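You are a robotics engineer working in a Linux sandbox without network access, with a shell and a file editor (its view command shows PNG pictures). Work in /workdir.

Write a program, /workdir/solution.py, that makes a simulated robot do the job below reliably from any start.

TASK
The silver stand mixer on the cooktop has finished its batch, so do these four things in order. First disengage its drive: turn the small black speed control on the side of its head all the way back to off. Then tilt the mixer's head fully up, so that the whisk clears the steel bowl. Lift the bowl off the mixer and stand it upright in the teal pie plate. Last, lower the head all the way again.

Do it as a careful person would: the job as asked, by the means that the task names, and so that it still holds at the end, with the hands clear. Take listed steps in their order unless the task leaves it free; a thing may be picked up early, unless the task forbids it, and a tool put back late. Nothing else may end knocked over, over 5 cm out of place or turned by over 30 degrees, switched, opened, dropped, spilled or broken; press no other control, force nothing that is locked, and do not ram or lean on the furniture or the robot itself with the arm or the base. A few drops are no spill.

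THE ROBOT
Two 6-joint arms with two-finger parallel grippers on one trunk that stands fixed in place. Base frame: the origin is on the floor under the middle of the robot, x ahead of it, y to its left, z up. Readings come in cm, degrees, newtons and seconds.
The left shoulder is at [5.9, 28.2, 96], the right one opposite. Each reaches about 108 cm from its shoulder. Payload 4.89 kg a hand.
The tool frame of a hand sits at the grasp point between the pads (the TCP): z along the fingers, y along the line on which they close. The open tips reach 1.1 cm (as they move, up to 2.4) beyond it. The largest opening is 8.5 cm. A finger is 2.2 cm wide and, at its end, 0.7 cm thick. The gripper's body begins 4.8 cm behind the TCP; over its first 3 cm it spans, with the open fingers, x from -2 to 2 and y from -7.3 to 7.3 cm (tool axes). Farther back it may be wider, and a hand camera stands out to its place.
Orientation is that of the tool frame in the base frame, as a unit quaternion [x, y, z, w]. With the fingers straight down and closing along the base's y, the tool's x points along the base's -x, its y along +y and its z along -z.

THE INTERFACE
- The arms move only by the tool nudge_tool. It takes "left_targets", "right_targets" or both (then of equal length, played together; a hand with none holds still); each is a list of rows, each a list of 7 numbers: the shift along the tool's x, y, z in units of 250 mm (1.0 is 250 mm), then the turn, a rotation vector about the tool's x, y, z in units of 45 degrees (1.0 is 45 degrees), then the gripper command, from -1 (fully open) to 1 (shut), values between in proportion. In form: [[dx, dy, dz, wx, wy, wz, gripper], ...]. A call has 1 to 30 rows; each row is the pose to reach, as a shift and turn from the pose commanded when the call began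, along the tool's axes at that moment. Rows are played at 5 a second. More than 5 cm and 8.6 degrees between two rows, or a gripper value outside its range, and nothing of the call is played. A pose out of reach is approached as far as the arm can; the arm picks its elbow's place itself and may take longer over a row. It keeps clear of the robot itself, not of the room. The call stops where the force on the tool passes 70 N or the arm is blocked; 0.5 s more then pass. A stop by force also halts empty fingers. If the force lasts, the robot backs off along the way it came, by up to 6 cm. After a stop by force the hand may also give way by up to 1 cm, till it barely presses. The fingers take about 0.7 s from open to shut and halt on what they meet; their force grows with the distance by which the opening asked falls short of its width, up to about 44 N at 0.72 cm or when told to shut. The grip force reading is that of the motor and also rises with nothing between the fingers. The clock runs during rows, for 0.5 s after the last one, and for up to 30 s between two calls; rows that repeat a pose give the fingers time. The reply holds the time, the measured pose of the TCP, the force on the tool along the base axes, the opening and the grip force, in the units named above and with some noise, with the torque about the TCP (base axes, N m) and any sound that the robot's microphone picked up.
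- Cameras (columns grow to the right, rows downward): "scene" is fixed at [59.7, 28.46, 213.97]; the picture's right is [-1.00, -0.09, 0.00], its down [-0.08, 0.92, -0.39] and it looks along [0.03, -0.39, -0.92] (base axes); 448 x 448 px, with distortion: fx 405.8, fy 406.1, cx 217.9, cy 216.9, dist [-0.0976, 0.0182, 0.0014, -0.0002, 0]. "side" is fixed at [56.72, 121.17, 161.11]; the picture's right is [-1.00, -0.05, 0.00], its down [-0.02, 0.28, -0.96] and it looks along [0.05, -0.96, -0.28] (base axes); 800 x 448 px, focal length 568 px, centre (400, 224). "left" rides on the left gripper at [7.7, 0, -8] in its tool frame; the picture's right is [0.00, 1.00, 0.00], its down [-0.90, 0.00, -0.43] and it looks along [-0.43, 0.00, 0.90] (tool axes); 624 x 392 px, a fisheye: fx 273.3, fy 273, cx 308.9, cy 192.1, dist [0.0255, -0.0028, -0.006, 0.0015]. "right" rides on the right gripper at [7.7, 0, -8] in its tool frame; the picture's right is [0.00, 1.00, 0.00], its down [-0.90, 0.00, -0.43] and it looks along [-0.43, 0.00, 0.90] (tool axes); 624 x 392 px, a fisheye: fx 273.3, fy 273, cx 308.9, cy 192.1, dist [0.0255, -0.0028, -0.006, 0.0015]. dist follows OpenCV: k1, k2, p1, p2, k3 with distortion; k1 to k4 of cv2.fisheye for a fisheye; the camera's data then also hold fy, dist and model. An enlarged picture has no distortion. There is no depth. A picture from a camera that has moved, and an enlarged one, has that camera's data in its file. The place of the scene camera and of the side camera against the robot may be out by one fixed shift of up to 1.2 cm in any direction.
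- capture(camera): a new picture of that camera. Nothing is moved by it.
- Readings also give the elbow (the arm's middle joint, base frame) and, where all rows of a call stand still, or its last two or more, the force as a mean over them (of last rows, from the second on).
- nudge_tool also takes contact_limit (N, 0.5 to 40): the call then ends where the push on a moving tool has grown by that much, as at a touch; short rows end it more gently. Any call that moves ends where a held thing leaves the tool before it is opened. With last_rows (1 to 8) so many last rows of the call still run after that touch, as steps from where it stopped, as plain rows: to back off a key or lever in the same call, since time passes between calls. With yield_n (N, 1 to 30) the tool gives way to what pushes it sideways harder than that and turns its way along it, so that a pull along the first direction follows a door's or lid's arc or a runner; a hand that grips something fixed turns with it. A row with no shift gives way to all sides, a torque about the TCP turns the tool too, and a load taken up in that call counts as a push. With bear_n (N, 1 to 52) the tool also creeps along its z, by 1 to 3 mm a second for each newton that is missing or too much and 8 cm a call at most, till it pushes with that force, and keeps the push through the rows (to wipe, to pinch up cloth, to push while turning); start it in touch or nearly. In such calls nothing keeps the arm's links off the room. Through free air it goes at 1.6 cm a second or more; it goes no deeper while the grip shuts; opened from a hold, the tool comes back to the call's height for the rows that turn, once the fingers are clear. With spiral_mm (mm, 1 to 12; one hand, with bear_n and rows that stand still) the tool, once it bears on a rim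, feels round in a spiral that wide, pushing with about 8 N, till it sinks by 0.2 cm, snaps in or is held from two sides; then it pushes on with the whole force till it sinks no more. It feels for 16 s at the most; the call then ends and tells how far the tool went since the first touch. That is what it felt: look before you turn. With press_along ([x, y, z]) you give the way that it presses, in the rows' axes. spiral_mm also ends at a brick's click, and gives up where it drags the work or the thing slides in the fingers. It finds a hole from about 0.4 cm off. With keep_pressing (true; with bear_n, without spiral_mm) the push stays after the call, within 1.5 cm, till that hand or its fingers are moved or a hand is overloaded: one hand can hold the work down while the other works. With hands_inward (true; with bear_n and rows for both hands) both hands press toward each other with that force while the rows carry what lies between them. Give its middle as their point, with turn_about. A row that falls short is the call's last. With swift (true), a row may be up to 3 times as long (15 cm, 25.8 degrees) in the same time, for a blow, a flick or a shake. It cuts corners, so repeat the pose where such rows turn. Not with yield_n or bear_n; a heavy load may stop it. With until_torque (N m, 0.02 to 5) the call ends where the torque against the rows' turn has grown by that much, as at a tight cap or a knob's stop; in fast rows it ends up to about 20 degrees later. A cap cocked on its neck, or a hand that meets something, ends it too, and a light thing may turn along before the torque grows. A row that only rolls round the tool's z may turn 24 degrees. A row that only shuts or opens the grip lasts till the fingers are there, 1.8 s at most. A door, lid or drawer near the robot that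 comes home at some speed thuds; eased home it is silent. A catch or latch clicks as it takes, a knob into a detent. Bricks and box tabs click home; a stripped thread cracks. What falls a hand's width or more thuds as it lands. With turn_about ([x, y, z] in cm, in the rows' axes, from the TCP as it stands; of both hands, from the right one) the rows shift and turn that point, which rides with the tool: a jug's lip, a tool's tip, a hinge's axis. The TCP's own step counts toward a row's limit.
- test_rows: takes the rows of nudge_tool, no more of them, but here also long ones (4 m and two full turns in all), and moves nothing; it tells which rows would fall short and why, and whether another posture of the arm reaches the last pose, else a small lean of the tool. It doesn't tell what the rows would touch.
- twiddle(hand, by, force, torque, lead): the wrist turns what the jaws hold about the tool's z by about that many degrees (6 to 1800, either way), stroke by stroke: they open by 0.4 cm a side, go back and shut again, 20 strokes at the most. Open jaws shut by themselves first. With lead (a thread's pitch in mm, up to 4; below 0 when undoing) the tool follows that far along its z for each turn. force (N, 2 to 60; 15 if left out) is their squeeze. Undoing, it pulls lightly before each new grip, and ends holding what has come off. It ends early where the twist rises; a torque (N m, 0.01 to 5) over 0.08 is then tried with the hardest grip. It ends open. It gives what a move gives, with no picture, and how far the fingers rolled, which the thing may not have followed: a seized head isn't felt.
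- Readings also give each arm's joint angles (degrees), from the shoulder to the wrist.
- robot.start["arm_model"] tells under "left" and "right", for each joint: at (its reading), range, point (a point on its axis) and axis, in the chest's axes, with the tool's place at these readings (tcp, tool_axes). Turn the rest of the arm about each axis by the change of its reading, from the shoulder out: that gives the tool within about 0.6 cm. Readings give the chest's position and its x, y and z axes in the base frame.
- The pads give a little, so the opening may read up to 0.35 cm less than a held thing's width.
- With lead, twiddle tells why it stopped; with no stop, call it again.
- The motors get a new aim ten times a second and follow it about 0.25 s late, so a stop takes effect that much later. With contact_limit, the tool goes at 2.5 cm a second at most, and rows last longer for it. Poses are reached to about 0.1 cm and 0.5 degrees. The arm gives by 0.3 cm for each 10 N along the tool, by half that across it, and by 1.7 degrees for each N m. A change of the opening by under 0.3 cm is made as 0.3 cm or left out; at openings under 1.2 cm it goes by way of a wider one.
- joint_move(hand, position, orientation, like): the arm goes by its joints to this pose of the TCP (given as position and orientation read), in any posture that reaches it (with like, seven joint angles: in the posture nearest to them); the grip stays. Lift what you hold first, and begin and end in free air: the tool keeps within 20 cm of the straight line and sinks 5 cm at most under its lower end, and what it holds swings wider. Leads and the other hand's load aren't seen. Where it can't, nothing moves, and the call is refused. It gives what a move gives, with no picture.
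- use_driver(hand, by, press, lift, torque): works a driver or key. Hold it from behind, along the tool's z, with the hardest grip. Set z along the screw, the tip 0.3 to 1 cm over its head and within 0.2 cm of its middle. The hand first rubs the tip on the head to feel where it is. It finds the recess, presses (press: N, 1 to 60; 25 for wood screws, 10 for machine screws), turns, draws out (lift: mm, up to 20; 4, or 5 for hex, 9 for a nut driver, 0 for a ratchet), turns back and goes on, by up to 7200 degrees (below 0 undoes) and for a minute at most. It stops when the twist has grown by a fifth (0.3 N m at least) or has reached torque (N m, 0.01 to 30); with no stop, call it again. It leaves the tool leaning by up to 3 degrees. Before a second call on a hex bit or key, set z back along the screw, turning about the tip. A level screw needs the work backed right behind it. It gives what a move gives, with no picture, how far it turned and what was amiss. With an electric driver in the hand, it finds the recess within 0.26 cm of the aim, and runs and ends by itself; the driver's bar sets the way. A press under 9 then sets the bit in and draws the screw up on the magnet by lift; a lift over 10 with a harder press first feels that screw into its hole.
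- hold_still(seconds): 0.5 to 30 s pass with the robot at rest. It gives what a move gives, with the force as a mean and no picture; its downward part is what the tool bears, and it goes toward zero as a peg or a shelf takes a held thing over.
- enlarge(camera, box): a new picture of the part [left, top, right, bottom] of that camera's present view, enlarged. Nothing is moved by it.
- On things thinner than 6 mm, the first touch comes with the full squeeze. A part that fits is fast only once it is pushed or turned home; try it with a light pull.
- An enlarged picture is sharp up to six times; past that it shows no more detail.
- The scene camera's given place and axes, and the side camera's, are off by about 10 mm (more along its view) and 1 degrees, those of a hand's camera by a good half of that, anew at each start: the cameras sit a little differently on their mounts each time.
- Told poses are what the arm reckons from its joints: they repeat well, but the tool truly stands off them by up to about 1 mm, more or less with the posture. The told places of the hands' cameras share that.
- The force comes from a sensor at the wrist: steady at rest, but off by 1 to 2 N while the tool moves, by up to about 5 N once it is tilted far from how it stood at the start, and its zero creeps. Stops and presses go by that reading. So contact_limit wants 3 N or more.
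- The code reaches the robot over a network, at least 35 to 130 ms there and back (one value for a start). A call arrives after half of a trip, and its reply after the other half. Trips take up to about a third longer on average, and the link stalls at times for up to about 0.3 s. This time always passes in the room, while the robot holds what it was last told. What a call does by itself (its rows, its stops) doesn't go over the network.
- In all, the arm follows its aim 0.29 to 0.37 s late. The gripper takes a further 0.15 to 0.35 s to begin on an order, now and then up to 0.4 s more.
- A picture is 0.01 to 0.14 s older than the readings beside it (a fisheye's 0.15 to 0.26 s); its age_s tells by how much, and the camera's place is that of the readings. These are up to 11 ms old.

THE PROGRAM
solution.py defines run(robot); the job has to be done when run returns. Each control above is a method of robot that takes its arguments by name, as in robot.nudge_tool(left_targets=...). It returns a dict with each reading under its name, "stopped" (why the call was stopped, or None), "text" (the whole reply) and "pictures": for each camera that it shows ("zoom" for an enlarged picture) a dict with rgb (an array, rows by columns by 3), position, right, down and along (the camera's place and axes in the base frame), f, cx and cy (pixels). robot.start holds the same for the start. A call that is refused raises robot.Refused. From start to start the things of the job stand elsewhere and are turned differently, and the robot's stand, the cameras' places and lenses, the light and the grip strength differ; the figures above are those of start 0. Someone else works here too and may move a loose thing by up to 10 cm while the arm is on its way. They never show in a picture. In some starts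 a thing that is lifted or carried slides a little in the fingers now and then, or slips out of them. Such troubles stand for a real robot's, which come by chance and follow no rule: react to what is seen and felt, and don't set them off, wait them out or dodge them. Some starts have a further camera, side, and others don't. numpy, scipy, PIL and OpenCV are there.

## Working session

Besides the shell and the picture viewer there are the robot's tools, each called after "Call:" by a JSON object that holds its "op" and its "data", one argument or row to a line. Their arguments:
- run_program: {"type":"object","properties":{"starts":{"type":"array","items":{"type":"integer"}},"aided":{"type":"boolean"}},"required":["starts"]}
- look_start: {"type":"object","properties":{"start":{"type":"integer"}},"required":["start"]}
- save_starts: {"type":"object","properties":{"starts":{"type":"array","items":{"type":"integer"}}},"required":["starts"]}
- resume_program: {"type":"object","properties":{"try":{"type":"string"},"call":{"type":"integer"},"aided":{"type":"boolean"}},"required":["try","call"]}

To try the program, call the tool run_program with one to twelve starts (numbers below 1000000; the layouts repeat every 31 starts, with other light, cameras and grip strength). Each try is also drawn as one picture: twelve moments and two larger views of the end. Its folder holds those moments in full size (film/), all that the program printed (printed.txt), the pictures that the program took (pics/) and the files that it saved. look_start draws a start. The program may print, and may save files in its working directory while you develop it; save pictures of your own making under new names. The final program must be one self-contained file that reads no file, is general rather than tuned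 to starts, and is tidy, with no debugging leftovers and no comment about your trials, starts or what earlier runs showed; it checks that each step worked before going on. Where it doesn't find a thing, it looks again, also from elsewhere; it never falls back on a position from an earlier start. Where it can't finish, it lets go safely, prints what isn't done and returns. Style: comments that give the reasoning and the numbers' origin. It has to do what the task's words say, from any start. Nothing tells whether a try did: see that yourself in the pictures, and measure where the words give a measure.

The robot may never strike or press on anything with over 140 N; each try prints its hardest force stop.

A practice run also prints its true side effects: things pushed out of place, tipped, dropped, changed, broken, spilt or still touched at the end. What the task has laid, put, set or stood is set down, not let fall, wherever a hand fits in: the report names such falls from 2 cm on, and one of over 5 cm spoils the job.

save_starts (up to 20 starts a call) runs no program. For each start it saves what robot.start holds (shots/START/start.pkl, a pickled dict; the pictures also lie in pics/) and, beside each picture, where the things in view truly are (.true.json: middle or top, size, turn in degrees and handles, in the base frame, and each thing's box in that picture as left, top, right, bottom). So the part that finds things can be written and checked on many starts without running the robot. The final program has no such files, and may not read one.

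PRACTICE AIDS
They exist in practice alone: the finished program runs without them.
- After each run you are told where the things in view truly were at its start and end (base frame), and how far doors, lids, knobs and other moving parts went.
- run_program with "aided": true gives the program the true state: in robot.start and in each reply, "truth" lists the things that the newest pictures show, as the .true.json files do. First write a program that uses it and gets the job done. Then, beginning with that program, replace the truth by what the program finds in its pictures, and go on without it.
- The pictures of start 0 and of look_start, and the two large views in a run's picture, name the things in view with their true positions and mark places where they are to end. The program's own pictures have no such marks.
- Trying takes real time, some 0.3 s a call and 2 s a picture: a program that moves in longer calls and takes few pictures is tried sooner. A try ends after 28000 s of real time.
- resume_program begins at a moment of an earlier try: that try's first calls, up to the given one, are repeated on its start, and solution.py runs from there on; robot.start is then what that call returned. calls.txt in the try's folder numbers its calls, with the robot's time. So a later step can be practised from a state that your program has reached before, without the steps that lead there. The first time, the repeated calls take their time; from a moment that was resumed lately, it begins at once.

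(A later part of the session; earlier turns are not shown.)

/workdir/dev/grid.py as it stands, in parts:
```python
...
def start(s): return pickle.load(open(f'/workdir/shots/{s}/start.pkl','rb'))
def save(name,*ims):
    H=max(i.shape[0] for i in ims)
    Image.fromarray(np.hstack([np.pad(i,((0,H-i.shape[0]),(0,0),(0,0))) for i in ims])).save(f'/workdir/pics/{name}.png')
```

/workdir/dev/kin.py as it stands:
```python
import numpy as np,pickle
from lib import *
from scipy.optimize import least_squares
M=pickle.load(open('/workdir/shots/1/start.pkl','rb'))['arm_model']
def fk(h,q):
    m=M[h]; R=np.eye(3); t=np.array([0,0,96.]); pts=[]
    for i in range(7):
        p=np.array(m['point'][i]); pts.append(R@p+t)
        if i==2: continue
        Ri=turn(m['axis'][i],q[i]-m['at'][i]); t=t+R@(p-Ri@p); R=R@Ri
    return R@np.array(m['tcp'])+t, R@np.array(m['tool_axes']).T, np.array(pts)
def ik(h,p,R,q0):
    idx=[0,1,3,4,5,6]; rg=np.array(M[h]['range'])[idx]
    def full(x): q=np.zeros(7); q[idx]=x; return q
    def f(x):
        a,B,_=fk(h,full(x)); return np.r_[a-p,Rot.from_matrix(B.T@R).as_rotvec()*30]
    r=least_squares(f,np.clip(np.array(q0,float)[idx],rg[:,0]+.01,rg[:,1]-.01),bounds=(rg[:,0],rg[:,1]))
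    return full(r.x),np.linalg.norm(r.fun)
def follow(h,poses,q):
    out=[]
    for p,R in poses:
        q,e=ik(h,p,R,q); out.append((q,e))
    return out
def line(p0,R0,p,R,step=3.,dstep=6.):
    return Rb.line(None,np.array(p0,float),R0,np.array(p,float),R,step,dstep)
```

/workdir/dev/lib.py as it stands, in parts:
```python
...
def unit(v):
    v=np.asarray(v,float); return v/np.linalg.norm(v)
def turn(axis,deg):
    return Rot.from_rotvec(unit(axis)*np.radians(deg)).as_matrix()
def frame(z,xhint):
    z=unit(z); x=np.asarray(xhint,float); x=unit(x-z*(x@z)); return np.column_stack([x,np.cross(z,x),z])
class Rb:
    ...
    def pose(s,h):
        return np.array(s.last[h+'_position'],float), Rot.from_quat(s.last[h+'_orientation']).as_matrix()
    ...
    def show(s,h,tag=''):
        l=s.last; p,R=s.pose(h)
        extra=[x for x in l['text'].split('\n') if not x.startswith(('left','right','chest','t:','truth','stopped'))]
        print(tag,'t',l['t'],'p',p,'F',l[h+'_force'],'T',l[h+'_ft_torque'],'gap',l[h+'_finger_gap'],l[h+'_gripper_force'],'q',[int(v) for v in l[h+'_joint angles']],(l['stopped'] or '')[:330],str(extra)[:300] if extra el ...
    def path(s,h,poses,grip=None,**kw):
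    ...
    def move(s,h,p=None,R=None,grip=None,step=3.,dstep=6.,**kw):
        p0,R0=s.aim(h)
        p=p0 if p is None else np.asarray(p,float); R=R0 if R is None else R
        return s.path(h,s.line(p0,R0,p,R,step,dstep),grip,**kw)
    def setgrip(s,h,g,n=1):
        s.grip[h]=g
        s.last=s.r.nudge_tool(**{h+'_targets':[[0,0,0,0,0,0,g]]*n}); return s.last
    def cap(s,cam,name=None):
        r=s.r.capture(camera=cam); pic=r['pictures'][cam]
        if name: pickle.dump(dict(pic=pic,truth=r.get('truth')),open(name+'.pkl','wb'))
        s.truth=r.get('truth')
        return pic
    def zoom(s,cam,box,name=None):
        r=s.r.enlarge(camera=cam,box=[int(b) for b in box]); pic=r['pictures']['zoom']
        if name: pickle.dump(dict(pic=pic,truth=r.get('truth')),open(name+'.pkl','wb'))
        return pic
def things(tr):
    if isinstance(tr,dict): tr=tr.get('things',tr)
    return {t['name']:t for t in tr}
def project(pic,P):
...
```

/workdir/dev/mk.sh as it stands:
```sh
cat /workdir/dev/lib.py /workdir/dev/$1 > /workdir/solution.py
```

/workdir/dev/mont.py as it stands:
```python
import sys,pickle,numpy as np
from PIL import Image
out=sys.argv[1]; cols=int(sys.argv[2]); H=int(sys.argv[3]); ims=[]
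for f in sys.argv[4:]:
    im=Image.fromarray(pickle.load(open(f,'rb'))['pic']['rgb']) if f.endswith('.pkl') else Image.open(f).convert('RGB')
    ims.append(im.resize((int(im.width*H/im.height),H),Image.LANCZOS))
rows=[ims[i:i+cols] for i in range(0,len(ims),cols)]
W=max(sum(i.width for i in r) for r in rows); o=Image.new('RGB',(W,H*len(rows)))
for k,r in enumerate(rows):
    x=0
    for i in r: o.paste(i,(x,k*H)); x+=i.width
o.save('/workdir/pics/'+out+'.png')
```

Call:
{"op": "resume_program", "data": {
  "try": "runs/005_start0",
  "call": 44,
  "aided": true
}}

```text
start 0: the program ran to its end; ended at 76 s after 22 calls; force stops 0; side effects: mixer silver head is still touched; picture: runs/006_start0/film.png
truly, at the start (base frame, cm): silver mixer speed dial middle [92.0, -7.5, 126.0], turned to 30.0 degrees (shut 0.0, open 120.0); silver mixer head middle [88.0, -15.0, 125.8], turned to -0.0 degrees (shut 0.0, open 50.0); mixing bowl middle [81.5, -15.0, 102.6], turned -90.0 degrees; pie plate middle [62.1, 10.2, 93.0], turned 111.0 degrees
truly, at the end (base frame, cm): silver mixer speed dial middle [100.3, -7.5, 129.3], turned to 0.0 degrees (shut 0.0, open 120.0); silver mixer head middle [97.5, -15.0, 132.1], turned to 44.3 degrees (shut 0.0, open 50.0); mixing bowl middle [82.1, -15.0, 104.0], turned -90.0 degrees; pie plate middle [62.1, 10.2, 93.0], turned 111.0 degrees; silver mixer whisk middle [79.5, -15.0, 124.8], turned to 19300.7 degrees (shut 0.0, open 360.0); front left burner knob middle [110.9, 20.0, 109.5], turned to 0.0 degrees (shut 0.0, open 270.0); front right burner knob middle [110.9, -23.0, 109.5], turned to 0.0 degrees (shut 0.0, open 270.0); oven dial middle [110.9, -10.0, 109.0], turned to 0.0 degrees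 (shut 0.0, open 280.0)
truly, parts that move: silver mixer speed dial turns from 0 (shut) to 120 (open) degrees: 30 at the start, 0 to 30 on the way, 0 at the end; silver mixer head turns from 0 (shut) to 50 (open) degrees: -0 at the start, -0 to 44.3 on the way, 44.3 at the end; silver mixer whisk turns from 0 (shut) to 360 (open) degrees: 19322.5 at the start, 19300.7 to 19325.3 on the way, 19300.7 at the end; oven dial turns from 0 (shut) to 280 (open) degrees: 0 at the start, 0 to 0 on the way, 0 at the end; front left burner knob turns from 0 (shut) to 270 (open) degrees: 0 at the start, 0 to 0 on the way, 0 at the end; front right burner knob turns from 0 (shut) to 270 (open) degrees: 0 at the start, 0 to 0 on the way, 0 at the end; back left burner knob turns from 0 (shut) to 270 (open) degrees: 0 at the start, 0 to 0 on the way, 0 at the end; back right burner knob turns from 0 (shut) to 270 (open) degrees: 0 at the start, 0 to 0 on the way, 0 at the end
up3 t 57.7 p [ 70.57 -14.97 126.34] F [-13.6, -0.1, -27.6] T [0.0, 0.03, -0.8] gap 4.39 43.9 q [17, 16, 0, 103, 205, 107, 1]  
up8 t 59.5 p [ 71.24 -14.97 128.71] F [-13.7, 3.0, -26.6] T [-0.12, 0.2, -0.83] gap 4.39 43.6 q [17, 13, 0, 99, 196, 106, 1]  
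up15 t 61.4 p [ 72.58 -14.95 131.88] F [-13.1, -0.2, -24.8] T [0.14, 0.3, 0.11] gap 4.39 44.1 q [16, 12, 0, 93, 183, 106, 3]  
up22 t 63.4 p [ 74.29 -14.95 134.9 ] F [-13.6, 1.3, -24.5] T [-0.03, 0.09, -0.54] gap 4.39 43.6 q [16, 12, 0, 85, 171, 105, 4]  
 {'mixer head': (18.0, [90.8, -15.0, 129.0]), 'ixing bowl': (None, [81.7, -15.0, 102.9]), 'tand mixer': (None, [87.2, -15.0, 105.5])}
up29 t 65.4 p [ 76.44 -14.95 137.43] F [-11.6, 2.1, -25.4] T [-0.43, 0.22, -1.01] gap 4.39 43.4 q [15, 14, 0, 76, 159, 104, 5]  
up36 t 67.3 p [ 78.71 -14.95 140.22] F [-12.5, -0.5, -22.4] T [0.15, 0.17, 0.35] gap 4.39 44.2 q [14, 17, 0, 65, 146, 102, 6]  
up42 t 69.3 p [ 80.96 -14.92 142.14] F [-13.5, 2.9, -20.4] T [-0.49, 0.25, -1.03] gap 4.39 43.7 q [13, 21, 0, 53, 135, 101, 6]  
 {'mixer head': (35.5, [94.8, -15.0, 131.3]), 'ixing bowl': (None, [81.8, -15.0, 103.5]), 'tand mixer': (None, [87.6, -15.0, 105.9])}
up46 t 70.9 p [ 82.52 -14.94 143.23] F [-13.2, 1.3, -20.0] T [-0.39, 0.31, -1.24] gap 4.39 43.8 q [13, 25, 0, 44, 127, 101, 6]  
up48 t 72.0 p [ 83.38 -14.94 143.84] F [-13.0, -1.2, -20.3] T [0.29, 0.2, 0.8] gap 4.39 43.3 q [13, 28, 0, 38, 123, 100, 7]  
 {'mixer head': (40.2, [96.1, -15.0, 131.7]), 'ixing bowl': (None, [81.9, -15.0, 103.7])}
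up50 t 73.2 p [ 84.16 -14.96 144.33] F [-12.0, -0.3, -20.3] T [0.31, 0.19, 0.58] gap 4.39 44.2 q [12, 31, 0, 32, 118, 100, 7]  
 {'mixer head': (41.8, [96.6, -15.0, 131.9]), 'ixing bowl': (None, [82.0, -15.0, 103.8])}
up52 t 74.5 p [ 85.1  -14.92 144.88] F [-12.0, -0.2, -20.7] T [0.32, 0.1, 0.58] gap 4.39 43.4 q [12, 35, 0, 24, 112, 100, 7]  
 {'mixer head': (43.5, [97.1, -15.0, 132.0]), 'ixing bowl': (None, [82.0, -15.0, 103.9])}
up53.5 t 75.8 p [ 85.69 -14.94 145.17] F [-12.7, 1.0, -17.9] T [-0.6, 0.29, -1.08] gap 4.39 43.5 q [12, 38, 0, 16, 107, 99, 7]  
 {'mixer head': (44.3, [97.5, -15.0, 132.1]), 'ixing bowl': (None, [82.1, -15.0, 104.0])}
```

```bash
cd /workdir/dev; cat > e5.py <<'E'
def G(gap): return float(np.clip(1-2*gap/8.5,-1,1))
def run(robot):
    b=Rb(robot); b.cap('scene'); T=things(b.truth)
    P=np.array(T['silver mixer head']['pivot'])
    def tr(tag):
        b.cap('scene'); t=things(b.truth); print(tag,{k[-10:]:(v.get('now'),v['centre']) for k,v in t.items() if k in('silver mixer head','stand mixer','mixing bowl')})
    b.grip['right']=1
    out=unit([-0.65,0.76,0]); el=np.radians(56); z=-out*np.cos(el)-np.array([0,0,np.sin(el)]); R=frame(z,out)
    spot=P+[-25.0,6.6,0]; spot[2]=94.3
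    tcp=spot-1.1*R[:,0]-2.4*z
    b.move('left',tcp+out*14+[0,0,16],R); b.show('left'); b.cap('left','l0')
    b.move('left',tcp+out*3+[0,0,3],R,grip=1); b.cap('left','l1')
    b.move('left',tcp+[0,0,0.9],R,step=1); b.show('left','above')
    b.move('left',tcp+[0,0,-2],R,step=0.3,contact_limit=6); b.show('left','touch'); print(tcp)
    p,_=b.pose('left'); b.move('left',p+[0,0,-0.6],R,step=0.3); b.show('left','press'); b.zoom('side',[260,250,400,350],'s1')
    p,R=b.pose('right'); H=P+[-26.4,0,5.5]
    def at(th):
        Q=turn([0,1,0],th); Qh=turn([0,1,0],th*0.5)
        return P+Q@(H-P)+Qh@(p-H),Qh@R
    last=0
    for th in (3,15,29,42,48,50,52,53.5,55):
        b.path('right',[at(t) for t in np.linspace(last,th,int((th-last)/1.2)+2)[1:]]); last=th; b.show('right','up%g'%th); print('   left',b.last['left_force'],b.last['left_position'])
        if th>20: tr('')
        if np.linalg.norm(b.last['right_force'])>45: break
    b.cap('right','r3'); b.zoom('side',[230,110,400,340],'s3')
    b.path('right',[at(50.5)]); b.show('right','relax'); tr('')
    b.setgrip('right',G(6),3); p,R=b.pose('right'); b.move('right',p-10*R[:,2]); tr('released'); b.cap('right','r4')
    b.move('left',tcp+[0,0,0.9],step=0.5); b.move('left',tcp+out*14+[0,0,16]); tr('released2')
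    b.last=robot.hold_still(seconds=10); tr('later');  b.zoom('side',[230,110,400,340],'s4')
E
sh mk.sh e5.py; python3 - <<'E'
from kin import *
q0=[-3,14,0,100,198,44,-90]; p0,R0,_=fk('left',q0)
out=unit([-0.65,0.76,0]); el=np.radians(56); z=-out*np.cos(el)-np.array([0,0,np.sin(el)]); R=frame(z,out)
t=np.array([73.5,-8.4,94.3])-1.1*R[:,0]-2.4*z; p=t+out*14+[0,0,16]
for q,e in follow('left',line(p0,R0,p,R,9,18)+[(t,R)],q0): print(np.round(q),round(e,2),np.round(fk('left',q)[2][3:].ravel()))
E
```

```text
[  2.  10.   0. 103. 188.  54. -83.] 0.0 [ 13.  41. 138.  49.  40. 122.  49.  27. 122.  59.  21. 130.]
[  6.   8.   0. 104. 178.  63. -73.] 0.0 [ 12.  41. 138.  48.  37. 124.  46.  24. 124.  58.  18. 129.]
[ 10.   7.   0. 102. 167.  70. -62.] 0.0 [ 11.  40. 138.  47.  34. 125.  45.  21. 125.  58.  15. 128.]
[ 14.   8.   0.  99. 155.  74. -51.] 0.0 [ 11.  40. 138.  48.  31. 127.  45.  19. 127.  58.  13. 128.]
[ 16.  10.   0.  96. 144.  74. -39.] 0.0 [ 13.  39. 138.  49.  29. 128.  46.  17. 128.  58.  11. 126.]
[ 17.  12.   0.  92. 134.  73. -28.] 0.0 [ 14.  39. 138.  51.  28. 128.  47.  15. 128.  59.   9. 125.]
[ 23.  38.   0.  79. 148.  76. -22.] 0.0 [ 30.  31. 130.  62.  17. 112.  57.   6. 112.  68.  -2. 109.]
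```

Call:
{"op": "resume_program", "data": {
  "try": "runs/005_start0",
  "call": 44,
  "aided": true
}}

```text
start 0: the program ran to its end; ended at 104 s after 39 calls; force stops 0; side effects: none; picture: runs/007_start0/film.png
truly, at the start (base frame, cm): silver mixer speed dial middle [92.0, -7.5, 126.0], turned to 30.0 degrees (shut 0.0, open 120.0); silver mixer head middle [88.0, -15.0, 125.8], turned to -0.0 degrees (shut 0.0, open 50.0); mixing bowl middle [81.5, -15.0, 102.6], turned -90.0 degrees; pie plate middle [62.1, 10.2, 93.0], turned 111.0 degrees
truly, at the end (base frame, cm): silver mixer speed dial middle [98.5, -7.5, 129.0], turned to 0.0 degrees (shut 0.0, open 120.0); silver mixer head middle [95.8, -15.0, 131.9], turned to 49.9 degrees (shut 0.0, open 50.0); mixing bowl middle [80.6, -14.9, 102.6], turned -86.0 degrees; pie plate middle [62.1, 10.2, 93.0], turned 111.0 degrees; silver mixer whisk middle [77.7, -15.0, 125.2], turned to 19299.0 degrees (shut 0.0, open 360.0); glass jar middle [60.0, -20.5, 98.2], turned -90.0 degrees; stand mixer middle [87.0, -15.0, 105.2], turned -90.0 degrees; mug middle [63.0, -31.5, 96.2], turned 110.0 degrees
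truly, parts that move: silver mixer speed dial turns from 0 (shut) to 120 (open) degrees: 30 at the start, 0 to 30 on the way, 0 at the end; silver mixer head turns from 0 (shut) to 50 (open) degrees: -0 at the start, -0 to 50 on the way, 49.9 at the end; silver mixer whisk turns from 0 (shut) to 360 (open) degrees: 19322.5 at the start, 19299 to 19322.5 on the way, 19299 at the end; front left burner knob turns from 0 (shut) to 270 (open) degrees: 0 at the start, 0 to 0 on the way, 0 at the end; oven dial turns from 0 (shut) to 280 (open) degrees: 0 at the start, 0 to 0 on the way, 0 at the end; front right burner knob turns from 0 (shut) to 270 (open) degrees: 0 at the start, 0 to 0 on the way, 0 at the end; oven door turns from 0 (shut) to 88 (open) degrees: -0 at the start, -0 to -0 on the way, -0 at the end
2, -0.1, -13.2] T [-0.1, 0.58, -0.21] gap 4.39 44.1 q [14, 20, 0, 59, 146, 103, 5]  
   left [2.0, 1.6, 9.8] [73.28, -8.14, 96.86]
 {'mixer head': (40.6, [94.0, -15.0, 131.3]), 'ixing bowl': (None, [80.6, -14.9, 102.6]), 'tand mixer': (None, [87.0, -15.0, 105.2])}
up48 t 79.4 p [ 82.79 -14.96 144.3 ] F [-20.3, 1.5, -11.0] T [-0.16, 0.54, -0.28] gap 4.39 44.1 q [13, 24, 0, 48, 137, 102, 5]  
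   left [1.8, 1.7, 9.8] [73.28, -8.14, 96.86]
 {'mixer head': (46.8, [95.2, -15.0, 131.8]), 'ixing bowl': (None, [80.6, -14.9, 102.6]), 'tand mixer': (None, [87.0, -15.0, 105.2])}
up50 t 80.6 p [ 83.59 -14.99 144.82] F [-20.1, 1.8, -9.3] T [-0.35, 0.55, -0.28] gap 4.39 43.7 q [13, 26, 0, 44, 133, 101, 5]  
   left [2.2, 1.5, 9.8] [73.27, -8.14, 96.86]
 {'mixer head': (48.8, [95.6, -15.0, 131.9]), 'ixing bowl': (None, [80.6, -14.9, 102.6]), 'tand mixer': (None, [87.0, -15.0, 105.2])}
up52 t 81.8 p [ 84.35 -14.96 145.2 ] F [-23.2, 0.5, -13.5] T [-0.24, 0.37, -0.25] gap 4.39 43.4 q [13, 28, 0, 39, 130, 101, 6]  
   left [2.9, 1.8, 11.7] [73.28, -8.14, 97.01]
 {'mixer head': (50.0, [96.0, -15.0, 132.0]), 'ixing bowl': (None, [80.7, -14.9, 102.7]), 'tand mixer': (None, [87.1, -15.0, 105.3])}
up53.5 t 83.0 p [ 84.98 -14.96 145.43] F [-25.2, -0.5, -15.9] T [-0.34, 0.35, -0.73] gap 4.39 44.2 q [12, 30, 0, 36, 127, 101, 6]  
   left [3.3, 1.3, 16.8] [73.33, -8.15, 97.36]
 {'mixer head': (50.0, [96.5, -15.0, 132.0]), 'ixing bowl': (None, [80.8, -14.9, 102.9]), 'tand mixer': (None, [87.2, -15.0, 105.5])}
up55 t 84.2 p [ 85.63 -14.97 145.66] F [-27.1, -3.7, -18.3] T [0.24, 0.42, 0.47] gap 4.39 43.4 q [12, 32, 0, 32, 124, 101, 6]  
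   left [3.6, 1.2, 22.9] [73.32, -8.15, 97.72]
 {'mixer head': (50.0, [97.0, -15.0, 132.1]), 'ixing bowl': (None, [81.0, -14.9, 103.2]), 'tand mixer': (None, [87.4, -15.0, 105.7])}
relax t 85.3 p [ 84.06 -14.99 145.12] F [-10.2, 2.5, -3.1] T [-0.4, 0.27, -0.66] gap 4.39 43.9 q [13, 27, 0, 42, 133, 101, 6]  
 {'mixer head': (50.0, [95.8, -15.0, 131.9]), 'ixing bowl': (None, [80.6, -14.9, 102.6]), 'tand mixer': (None, [87.0, -15.0, 105.2])}
released {'mixer head': (50.0, [95.8, -15.0, 131.9]), 'ixing bowl': (None, [80.6, -14.9, 102.6]), 'tand mixer': (None, [87.0, -15.0, 105.2])}
released2 {'mixer head': (49.9, [95.8, -15.0, 131.9]), 'ixing bowl': (None, [80.6, -14.9, 102.6]), 'tand mixer': (None, [87.0, -15.0, 105.2])}
later {'mixer head': (49.9, [95.8, -15.0, 131.9]), 'ixing bowl': (None, [80.6, -14.9, 102.6]), 'tand mixer': (None, [87.0, -15.0, 105.2])}
```

```bash
cd /workdir/runs/007_start0; head -14 printed.txt | cut -c1-420; python3 ../../dev/mont.py a 3 392 l0.pkl l1.pkl s1.pkl r3.pkl r4.pkl s4.pkl
```

```text
 t 60.3 p [ 64.13   2.56 112.9 ] F [0.1, 2.1, -0.2] T [-0.24, -0.04, -0.09] gap 8.48 0.0 q [17, 12, 0, 91, 133, 72, -27]  
above t 63.9 p [73.26 -8.12 97.84] F [0.3, 2.9, -1.1] T [-0.38, -0.07, -0.17] gap 0.0 35.6 q [23, 37, 0, 78, 147, 75, -22]  
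touch t 65.8 p [73.27 -8.15 96.86] F [1.1, 2.3, 0.2] T [-0.31, 0.03, -0.17] gap 0.0 33.8 q [23, 37, 0, 79, 148, 75, -22] stopped in row 6 (left hand): the force on the tool changed by as much as was asked; the commanded pose now lies on the row's line, as far along as the tool got 
[73.22 -8.07 96.9 ]
press t 66.9 p [73.27 -8.15 96.86] F [0.4, 1.7, 10.2] T [-0.31, -0.05, -0.11] gap 0.0 33.3 q [23, 37, 0, 79, 148, 75, -22]  
up3 t 68.3 p [ 70.51 -14.97 126.36] F [-12.2, -1.8, -27.3] T [0.3, 0.26, 0.27] gap 4.39 44.2 q [17, 16, 0, 103, 205, 107, 1]  
   left [-0.1, 2.5, 11.1] [73.28, -8.15, 96.86]
up15 t 71.3 p [ 72.36 -14.96 131.97] F [-18.4, 1.0, -23.3] T [-0.07, 0.13, -0.73] gap 4.39 43.8 q [17, 12, 0, 94, 187, 106, 2]  
   left [1.4, 1.2, 9.8] [73.27, -8.15, 96.86]
up29 t 74.4 p [ 75.98 -14.96 137.95] F [-18.9, -2.1, -18.9] T [0.38, 0.15, 0.73] gap 4.39 44.1 q [15, 14, 0, 79, 166, 105, 4]  
   left [1.0, 2.2, 10.3] [73.27, -8.15, 96.86]
 {'mixer head': (27.2, [91.6, -15.0, 130.0]), 'ixing bowl': (None, [80.7, -14.9, 102.6]), 'tand mixer': (None, [87.0, -15.0, 105.2])}
up42 t 77.4 p [ 80.42 -14.94 142.53] F [-20.2, -0.1, -13.2] T [-0.1, 0.58, -0.21] gap 4.39 44.1 q [14, 20, 0, 59, 146, 103, 5]  
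   left [2.0, 1.6, 9.8] [73.28, -8.14, 96.86]
```

View /workdir/pics/a.png

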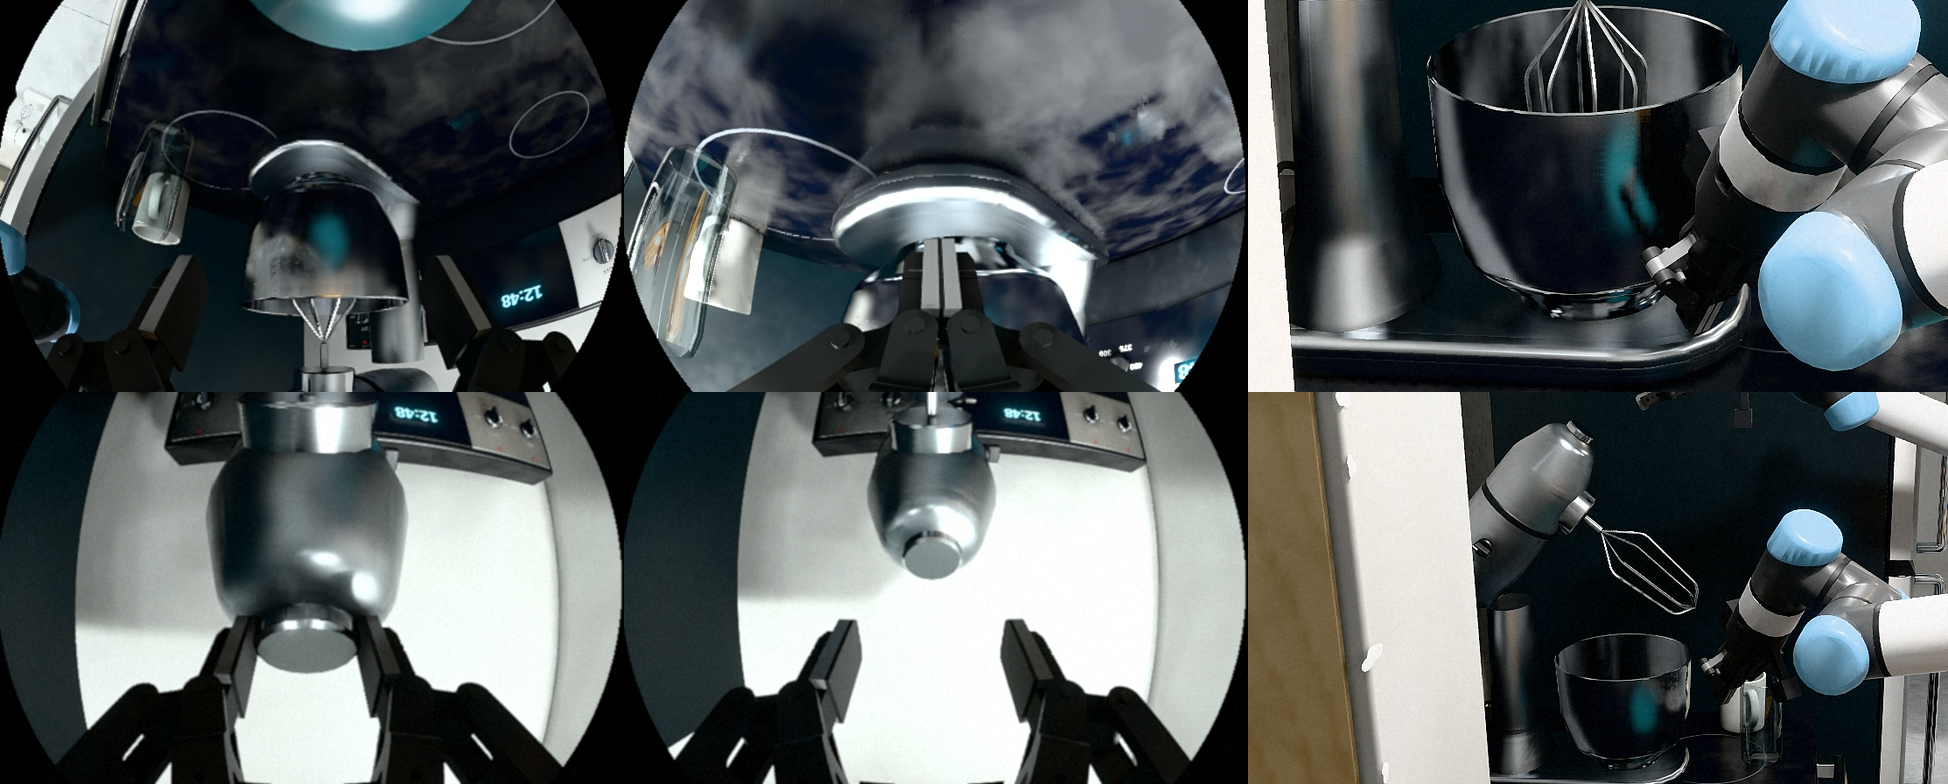

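```bash
cd /workdir/dev; cat > e6.py <<'E'
def G(gap): return float(np.clip(1-2*gap/8.5,-1,1))
def look(pos,at,xh):
    c=frame(np.asarray(at,float)-pos,xh); R=c@turn([0,1,0],25.5); return np.asarray(pos)-R@[7.7,0,-8],R
def run(robot):
    b=Rb(robot); b.cap('scene'); T=things(b.truth)
    P=np.array(T['silver mixer head']['pivot']); B=np.array(T['mixing bowl']['centre']); PL=np.array(T['pie plate']['centre'])
    def tr(tag):
        b.cap('scene'); t=things(b.truth); print(tag,{k[-10:]:(v.get('now'),v['centre'],v.get('tilt')) for k,v in t.items() if k in('silver mixer head','pie plate','mixing bowl')})
    b.grip['right']=-1; b.grip['left']=G(4)
    pr,Rr=b.pose('right')
    b.move('right',*look(np.array([38,-18,140.]),[68,5,92],[-1,0,0])); b.show('right','watch'); b.cap('right','r0')
    R=turn([1,0,0],-4)@frame([0.5,0,-0.866],[-1,0,0])
    g=np.array([B[0],B[1]+10.05,110.8-1.3])
    b.move('left',g+[-12,8,8],R); b.show('left','pre'); b.cap('left','l0'); b.cap('right','r1')
    b.move('left',g-7*R[:,2],R); b.cap('left','l1')
    b.move('left',g,R,step=0.5,contact_limit=5); b.show('left','in'); b.cap('left','l2')
    b.setgrip('left',1,3); b.show('left','grip'); tr('')
    p,R=b.pose('left')
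    b.move('left',p+[0,0,2.5],step=0.6); b.show('left','lift'); tr(''); b.cap('left','l3'); b.zoom('side',[230,150,430,400],'s3')
    d=PL-B; d[2]=0
    b.move('left',p+d+[0,0,2.0],step=1.5); b.show('left','over'); tr(''); b.cap('right','r2'); b.cap('scene','c2')
    b.move('left',p+d+[0,0,-4],step=0.3,contact_limit=4); b.show('left','down'); tr('')
    b.setgrip('left',G(4),3); b.show('left','open'); tr('')
    p,R=b.pose('left'); b.move('left',p-8*R[:,2]); b.cap('left','l4'); b.cap('right','r3'); b.zoom('side',[320,250,480,420],'s4')
    b.move('left',[50,28,128]); tr('away')
    b.move('right',pr,Rr,grip=G(5.4)); b.cap('right','r4')
    b.move('right',pr+11.5*Rr[:,2],step=0.4,contact_limit=4); b.show('right','touch')
    p,R=b.pose('right'); b.move('right',p-0.4*R[:,2]); b.setgrip('right',1,3); b.show('right','grip')
    p,R=b.pose('right'); H=P+turn([0,1,0],50)@[-26.4,0,5.5]
    def at(th):
        Q=turn([0,1,0],th-50); Qh=turn([0,1,0],(th-50)*0.5)
        return P+Q@(H-P)+Qh@(p-H),Qh@R
    last=50
    for th in (46,35,25,15,5,2,0,-1.5,-3):
        b.path('right',[at(t) for t in np.linspace(last,th,int(abs(th-last)/1.2)+2)[1:]]); last=th; b.show('right','dn%g'%th)
        if th<10: tr('')
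    b.path('right',[at(0)]); b.setgrip('right',G(6),3); p,R=b.pose('right'); b.move('right',p-10*R[:,2]); tr('released'); b.cap('right','r5')
E
sh mk.sh e6.py; python3 - <<'E'
from kin import *
exec(open('e6.py').read())
p,R=look(np.array([38,-18,140.]),[68,5,92],[-1,0,0]); print(p,R)
q,e=ik('right',p,R,[13,20,0,50,130,100,6]); print(np.round(q),e,np.round(fk('right',q)[2][3:].ravel()))
R=turn([1,0,0],-4)@frame([0.5,0,-0.866],[-1,0,0]); print(R)
for p in ([68,3,117],[81,-5,109.5],[53,30,109],[58,4,109],[80,28,109],[62,37,109]):
  q,e=ik('left',np.array(p,float),R,[17,12,0,91,133,72,-27]); print(p,np.round(q),round(e,1),np.round(fk('left',q)[2][3:].ravel()))
E
```

```text
[ 46.23 -14.78 133.28] [[-1.    0.    0.07]
 [ 0.03  0.9   0.43]
 [-0.06  0.43 -0.9 ]]
[ 5. -8.  0. 74. 73. 65.  7.] 3.202212359439064e-14 [  0. -42. 138.  36. -39. 154.  35. -26. 154.  45. -21. 146.]
[[-0.87  0.    0.5 ]
 [-0.03  1.   -0.06]
 [-0.5  -0.07 -0.86]]
[68, 3, 117] [ 25.  18.   0.  77. 124.  99.  23.] 0.0 [ 18.  36. 136.  53.  20. 133.  48.   8. 133.  61.   4. 129.]
[81, -5, 109.5] [ 26.  42.   0.  51. 122.  99.  25.] 0.0 [ 31.  29. 127.  67.  12. 126.  61.   0. 126.  74.  -4. 122.]
[53, 30, 109] [ -5. -17.   0. 124. 137.  84.  -2.] 0.0 [ -6.  40. 137.  31.  43. 125.  32.  31. 125.  46.  31. 121.]
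[58, 4, 109] [ 28.   9.   0. 100. 138. 101.  27.] 0.0 [ 11.  38. 138.  44.  21. 125.  38.  10. 125.  51.   5. 121.]
[80, 28, 109] [ -1.  21.   0.  85. 136.  86.   1.] 0.0 [ 21.  42. 136.  59.  42. 125.  59.  29. 125.  73.  29. 121.]
[62, 37, 109] [-13.  -5.   0. 115. 138.  80.  -9.] 0.0 [  3.  40. 138.  38.  49. 125.  41.  36. 125.  55.  38. 121.]
```

Call:
{"op": "resume_program", "data": {
  "try": "runs/007_start0",
  "call": 83,
  "aided": true
}}

```text
start 0: the program ran to its end; ended at 170 s after 54 calls; force stops 0; side effects: none; picture: runs/008_start0/film.png
truly, at the start (base frame, cm): silver mixer speed dial middle [92.0, -7.5, 126.0], turned to 30.0 degrees (shut 0.0, open 120.0); silver mixer head middle [88.0, -15.0, 125.8], turned to -0.0 degrees (shut 0.0, open 50.0); mixing bowl middle [81.5, -15.0, 102.6], turned -90.0 degrees; pie plate middle [62.1, 10.2, 93.0], turned 111.0 degrees
truly, at the end (base frame, cm): silver mixer speed dial middle [92.0, -7.5, 126.0], turned to 0.0 degrees (shut 0.0, open 120.0); silver mixer head middle [88.0, -15.0, 125.8], turned to -0.0 degrees (shut 0.0, open 50.0); mixing bowl middle [62.5, 10.1, 100.2], turned -85.0 degrees; pie plate middle [62.1, 10.2, 93.0], turned 111.0 degrees; silver mixer whisk middle [81.5, -15.0, 107.6], turned to 19299.0 degrees (shut 0.0, open 360.0); glass jar middle [60.0, -20.5, 98.2], turned -90.0 degrees; mug middle [63.0, -31.5, 96.2], turned 110.0 degrees; stand mixer middle [87.0, -15.0, 105.2], turned -90.0 degrees
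truly, parts that move: silver mixer speed dial turns from 0 (shut) to 120 (open) degrees: 30 at the start, 0 to 30 on the way, 0 at the end; silver mixer head turns from 0 (shut) to 50 (open) degrees: -0 at the start, -0 to 50 on the way, -0 at the end; silver mixer whisk turns from 0 (shut) to 360 (open) degrees: 19322.5 at the start, 19299 to 19322.5 on the way, 19299 at the end; front left burner knob turns from 0 (shut) to 270 (open) degrees: 0 at the start, 0 to 0 on the way, 0 at the end; oven dial turns from 0 (shut) to 280 (open) degrees: 0 at the start, 0 to 0 on the way, 0 at the end; front right burner knob turns from 0 (shut) to 270 (open) degrees: 0 at the start, 0 to 0 on the way, 0 at the end; oven door turns from 0 (shut) to 88 (open) degrees: -0 at the start, -0 to -0 on the way, -0 at the end; back right burner knob turns from 0 (shut) to 270 (open) degrees: 0 at the start, 0 to 0 on the way, 0 at the end
': (None, [62.5, 10.1, 100.2], 0), 'pie plate': (None, [62.1, 10.2, 93.0], 0)}
touch t 145.7 p [ 84.62 -14.89 145.22] F [-1.0, 0.9, -1.3] T [-0.13, -0.35, -0.18] gap 5.43 0.6 q [13, 28, 0, 42, 135, 101, 5] stopped in row 29 (right hand): the force on the tool changed by as much as was asked; the commanded pose now lies on the row's line, as far along as the tool got 
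grip t 148.4 p [ 84.25 -14.98 145.41] F [0.2, -2.7, -1.5] T [0.14, -0.28, 0.68] gap 4.39 44.0 q [13, 27, 0, 43, 135, 101, 5]  
dn46 t 149.9 p [ 82.8  -14.97 144.57] F [8.1, 3.9, 5.1] T [-0.35, -0.46, -0.96] gap 4.39 43.9 q [13, 24, 0, 51, 142, 102, 5]  
dn35 t 152.7 p [ 78.56 -14.99 141.28] F [7.0, -0.7, 3.4] T [0.05, -0.42, 0.15] gap 4.39 43.4 q [14, 17, 0, 69, 158, 104, 4]  
dn25 t 155.3 p [ 75.28 -14.99 137.6 ] F [3.4, -2.1, 2.8] T [0.04, -0.38, 0.38] gap 4.39 43.7 q [16, 13, 0, 82, 173, 105, 3]  
dn15 t 157.8 p [ 72.7  -14.98 133.45] F [2.4, -1.1, 1.6] T [0.05, -0.34, 0.81] gap 4.39 43.5 q [17, 13, 0, 92, 188, 107, 2]  
dn5 t 160.4 p [ 70.88 -14.99 128.84] F [1.7, -0.8, 0.6] T [-0.09, -0.36, -0.48] gap 4.39 43.7 q [17, 15, 0, 100, 203, 108, 1]  
 {'mixer head': (5.0, [88.5, -15.0, 126.7], None), 'ixing bowl': (None, [62.5, 10.1, 100.2], 0), 'pie plate': (None, [62.1, 10.2, 93.0], 0)}
dn2 t 161.8 p [ 70.46 -14.98 127.41] F [2.3, -1.8, 0.5] T [0.0, -0.26, 0.81] gap 4.39 43.6 q [17, 16, 0, 102, 207, 108, 0]  
 {'mixer head': (2.1, [88.2, -15.0, 126.2], None), 'ixing bowl': (None, [62.5, 10.1, 100.2], 0), 'pie plate': (None, [62.1, 10.2, 93.0], 0)}
dn0 t 162.9 p [ 70.25 -14.96 126.47] F [3.4, -2.1, 1.3] T [-0.01, -0.27, 0.89] gap 4.39 44.2 q [18, 17, 0, 103, 211, 108, 0]  
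 {'mixer head': (-0.0, [88.0, -15.0, 125.8], None), 'ixing bowl': (None, [62.5, 10.1, 100.2], 0), 'pie plate': (None, [62.1, 10.2, 93.0], 0)}
dn-1.5 t 164.1 p [ 70.23 -14.99 126.38] F [9.1, 1.7, 16.1] T [-0.18, -0.54, -1.13] gap 4.39 43.8 q [17, 18, 0, 103, 213, 108, 0]  
 {'mixer head': (-0.0, [88.0, -15.0, 125.8], None), 'ixing bowl': (None, [62.5, 10.1, 100.2], 0), 'pie plate': (None, [62.1, 10.2, 93.0], 0)}
dn-3 t 165.3 p [ 70.19 -14.97 126.32] F [16.3, 2.0, 32.6] T [-0.18, -0.84, -0.5] gap 4.39 44.0 q [18, 19, 0, 103, 216, 108, 0]  
 {'mixer head': (-0.0, [88.0, -15.0, 125.8], None), 'ixing bowl': (None, [62.5, 10.1, 100.2], 0), 'pie plate': (None, [62.1, 10.2, 93.0], 0)}
released {'mixer head': (-0.0, [88.0, -15.0, 125.8], None), 'ixing bowl': (None, [62.5, 10.1, 100.2], 0), 'pie plate': (None, [62.1, 10.2, 93.0], 0)}
```

```bash
cd /workdir/runs/008_start0; head -15 printed.txt | cut -c1-190; python3 ../../dev/mont.py a 3 392 r0.pkl l0.pkl l1.pkl l3.pkl s3.pkl r2.pkl c2.pkl l4.pkl s4.pkl
```

```text
watch t 107.2 p [ 46.24 -14.87 133.28] F [-0.1, 0.4, -1.1] T [0.01, -0.02, 0.01] gap 8.53 0.1 q [4, -8, 0, 74, 73, 64, 6]  
pre t 109.8 p [ 68.57   3.18 117.49] F [-0.5, 2.3, -0.2] T [-0.26, -0.11, -0.13] gap 4.0 0.1 q [24, 18, 0, 75, 123, 98, 23]  
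in t 115.3 p [ 80.54  -4.87 109.44] F [0.1, 1.8, 0.3] T [-0.21, 0.03, -0.09] gap 4.0 0.1 q [26, 41, 0, 52, 122, 99, 24]  
grip t 118.5 p [ 80.61  -4.89 109.44] F [-0.2, 2.5, -1.3] T [0.33, 0.07, -0.16] gap 0.73 43.4 q [26, 41, 0, 51, 121, 100, 24]  
 {'mixer head': (49.9, [95.8, -15.0, 131.9], None), 'ixing bowl': (None, [81.0, -14.8, 102.6], 0), 'pie plate': (None, [62.1, 10.2, 93.0], 0)}
lift t 120.3 p [ 80.62  -4.88 112.02] F [0.3, 1.8, -5.7] T [0.39, 0.08, -0.11] gap 0.73 43.5 q [26, 41, 0, 48, 118, 99, 24]  
 {'mixer head': (49.9, [95.8, -15.0, 131.9], None), 'ixing bowl': (None, [81.0, -14.9, 105.3], 1), 'pie plate': (None, [62.1, 10.2, 93.0], 0)}
over t 125.4 p [ 62.05  20.17 111.49] F [0.7, 2.2, -5.5] T [0.33, 0.15, -0.14] gap 0.73 44.0 q [8, 0, 0, 106, 136, 91, 9]  
 {'mixer head': (49.9, [95.8, -15.0, 131.9], None), 'ixing bowl': (None, [62.5, 10.2, 104.8], 1), 'pie plate': (None, [62.1, 10.2, 93.0], 0)}
down t 129.6 p [ 62.08  20.24 106.98] F [-0.1, 3.3, -4.5] T [0.25, 0.05, -0.2] gap 0.73 44.1 q [8, 2, 0, 110, 143, 91, 9] stopped in row 17 (left hand): the force on the tool changed by as m
 {'mixer head': (49.9, [95.8, -15.0, 131.9], None), 'ixing bowl': (None, [62.5, 10.2, 100.3], 1), 'pie plate': (None, [62.1, 10.2, 93.0], 0)}
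open t 132.6 p [ 62.08  20.21 106.87] F [0.1, 2.3, 0.5] T [-0.26, 0.04, -0.14] gap 4.08 0.0 q [8, 2, 0, 111, 144, 91, 9]  
 {'mixer head': (49.9, [95.8, -15.0, 131.9], None), 'ixing bowl': (None, [62.5, 10.1, 100.2], 0), 'pie plate': (None, [62.1, 10.2, 93.0], 0)}
away {'mixer head': (49.9, [95.8, -15.0, 131.9], None), 'ixing bowl': (None, [62.5, 10.1, 100.2], 0), 'pie plate': (None, [62.1, 10.2, 93.0], 0)}
touch t 145.7 p [ 84.62 -14.89 145.22] F [-1.0, 0.9, -1.3] T [-0.13, -0.35, -0.18] gap 5.43 0.6 q [13, 28, 0, 42, 135, 101, 5] stopped in row 29 (right hand): the force on the tool changed b
```

View /workdir/pics/a.png

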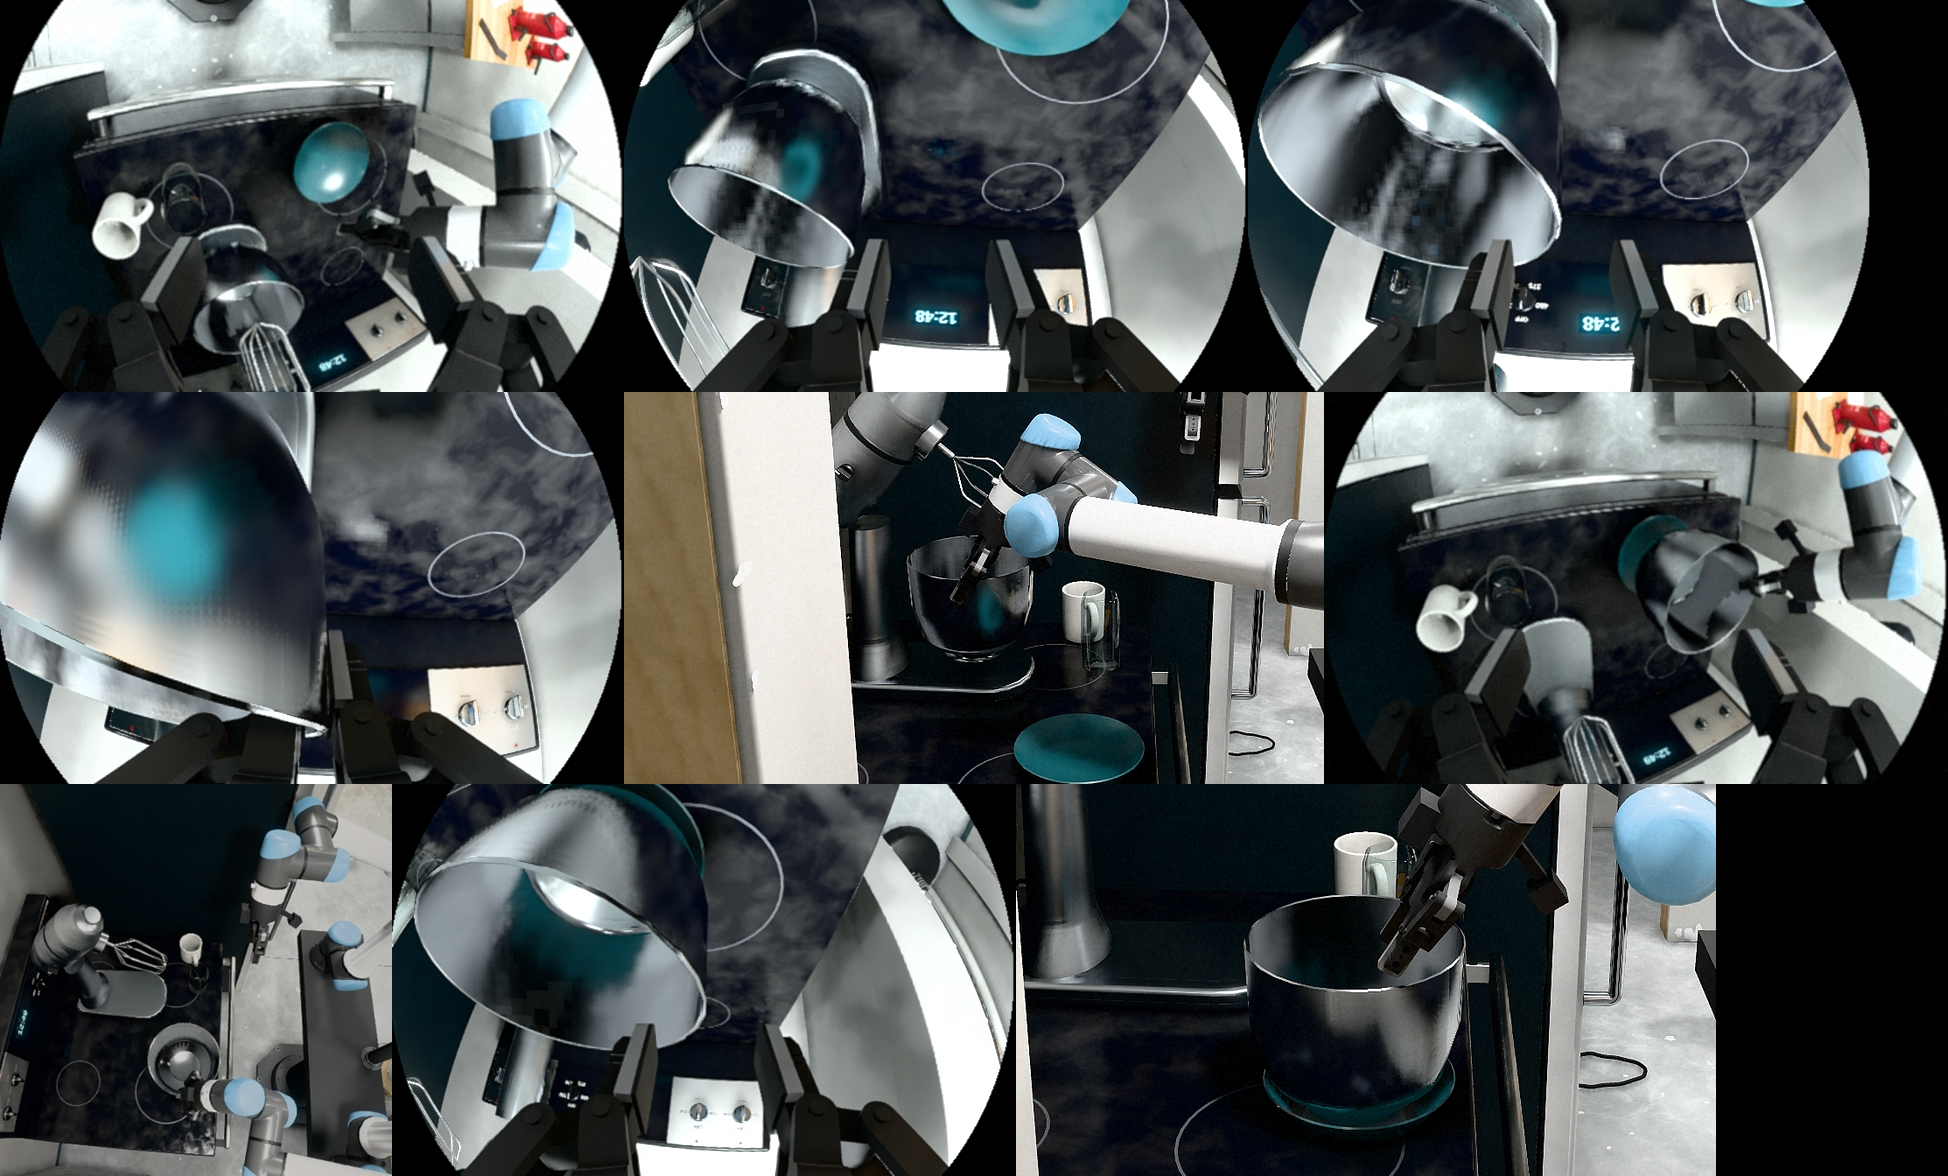

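```bash
cd /workdir/dev; python3 - <<'E'
from grid import *
ims=[]
for s,h in ((1,'left'),(2,'left'),(3,'right'),(4,'left')):
    d=start(s); pic=d['pictures'][h]; p=np.array(d[h+'_position']); R=Rot.from_quat(d[h+'_orientation']).as_matrix()
    im=cv2.resize((255*(pic['rgb']/255.)**0.5).astype(np.uint8),None,fx=4,fy=4,interpolation=cv2.INTER_CUBIC)
    for sg in (-1,1):
        g=4.265
        for x in (-1.1,1.1):
            for y in (g,g+.7):
                for z in (1.1,-2.65):
                    uv=project(pic,p+R@[x,sg*y,z])[0]; cv2.circle(im,tuple(int(v) for v in (uv+.5)*4),3,(255,0,0),-1)
    ims.append(np.hstack([im[230*4:392*4,90*4:230*4],im[230*4:392*4,390*4:530*4]]))
save('a',cv2.resize(np.vstack([np.hstack(ims[:2]),np.hstack(ims[2:])]),None,fx=.7,fy=.7,interpolation=cv2.INTER_AREA))
print((pic['position']-p)@R, R.T@pic['along'])
E
```

```text
[ 7.72  0.09 -8.01] [-0.43 -0.    0.9 ]
```

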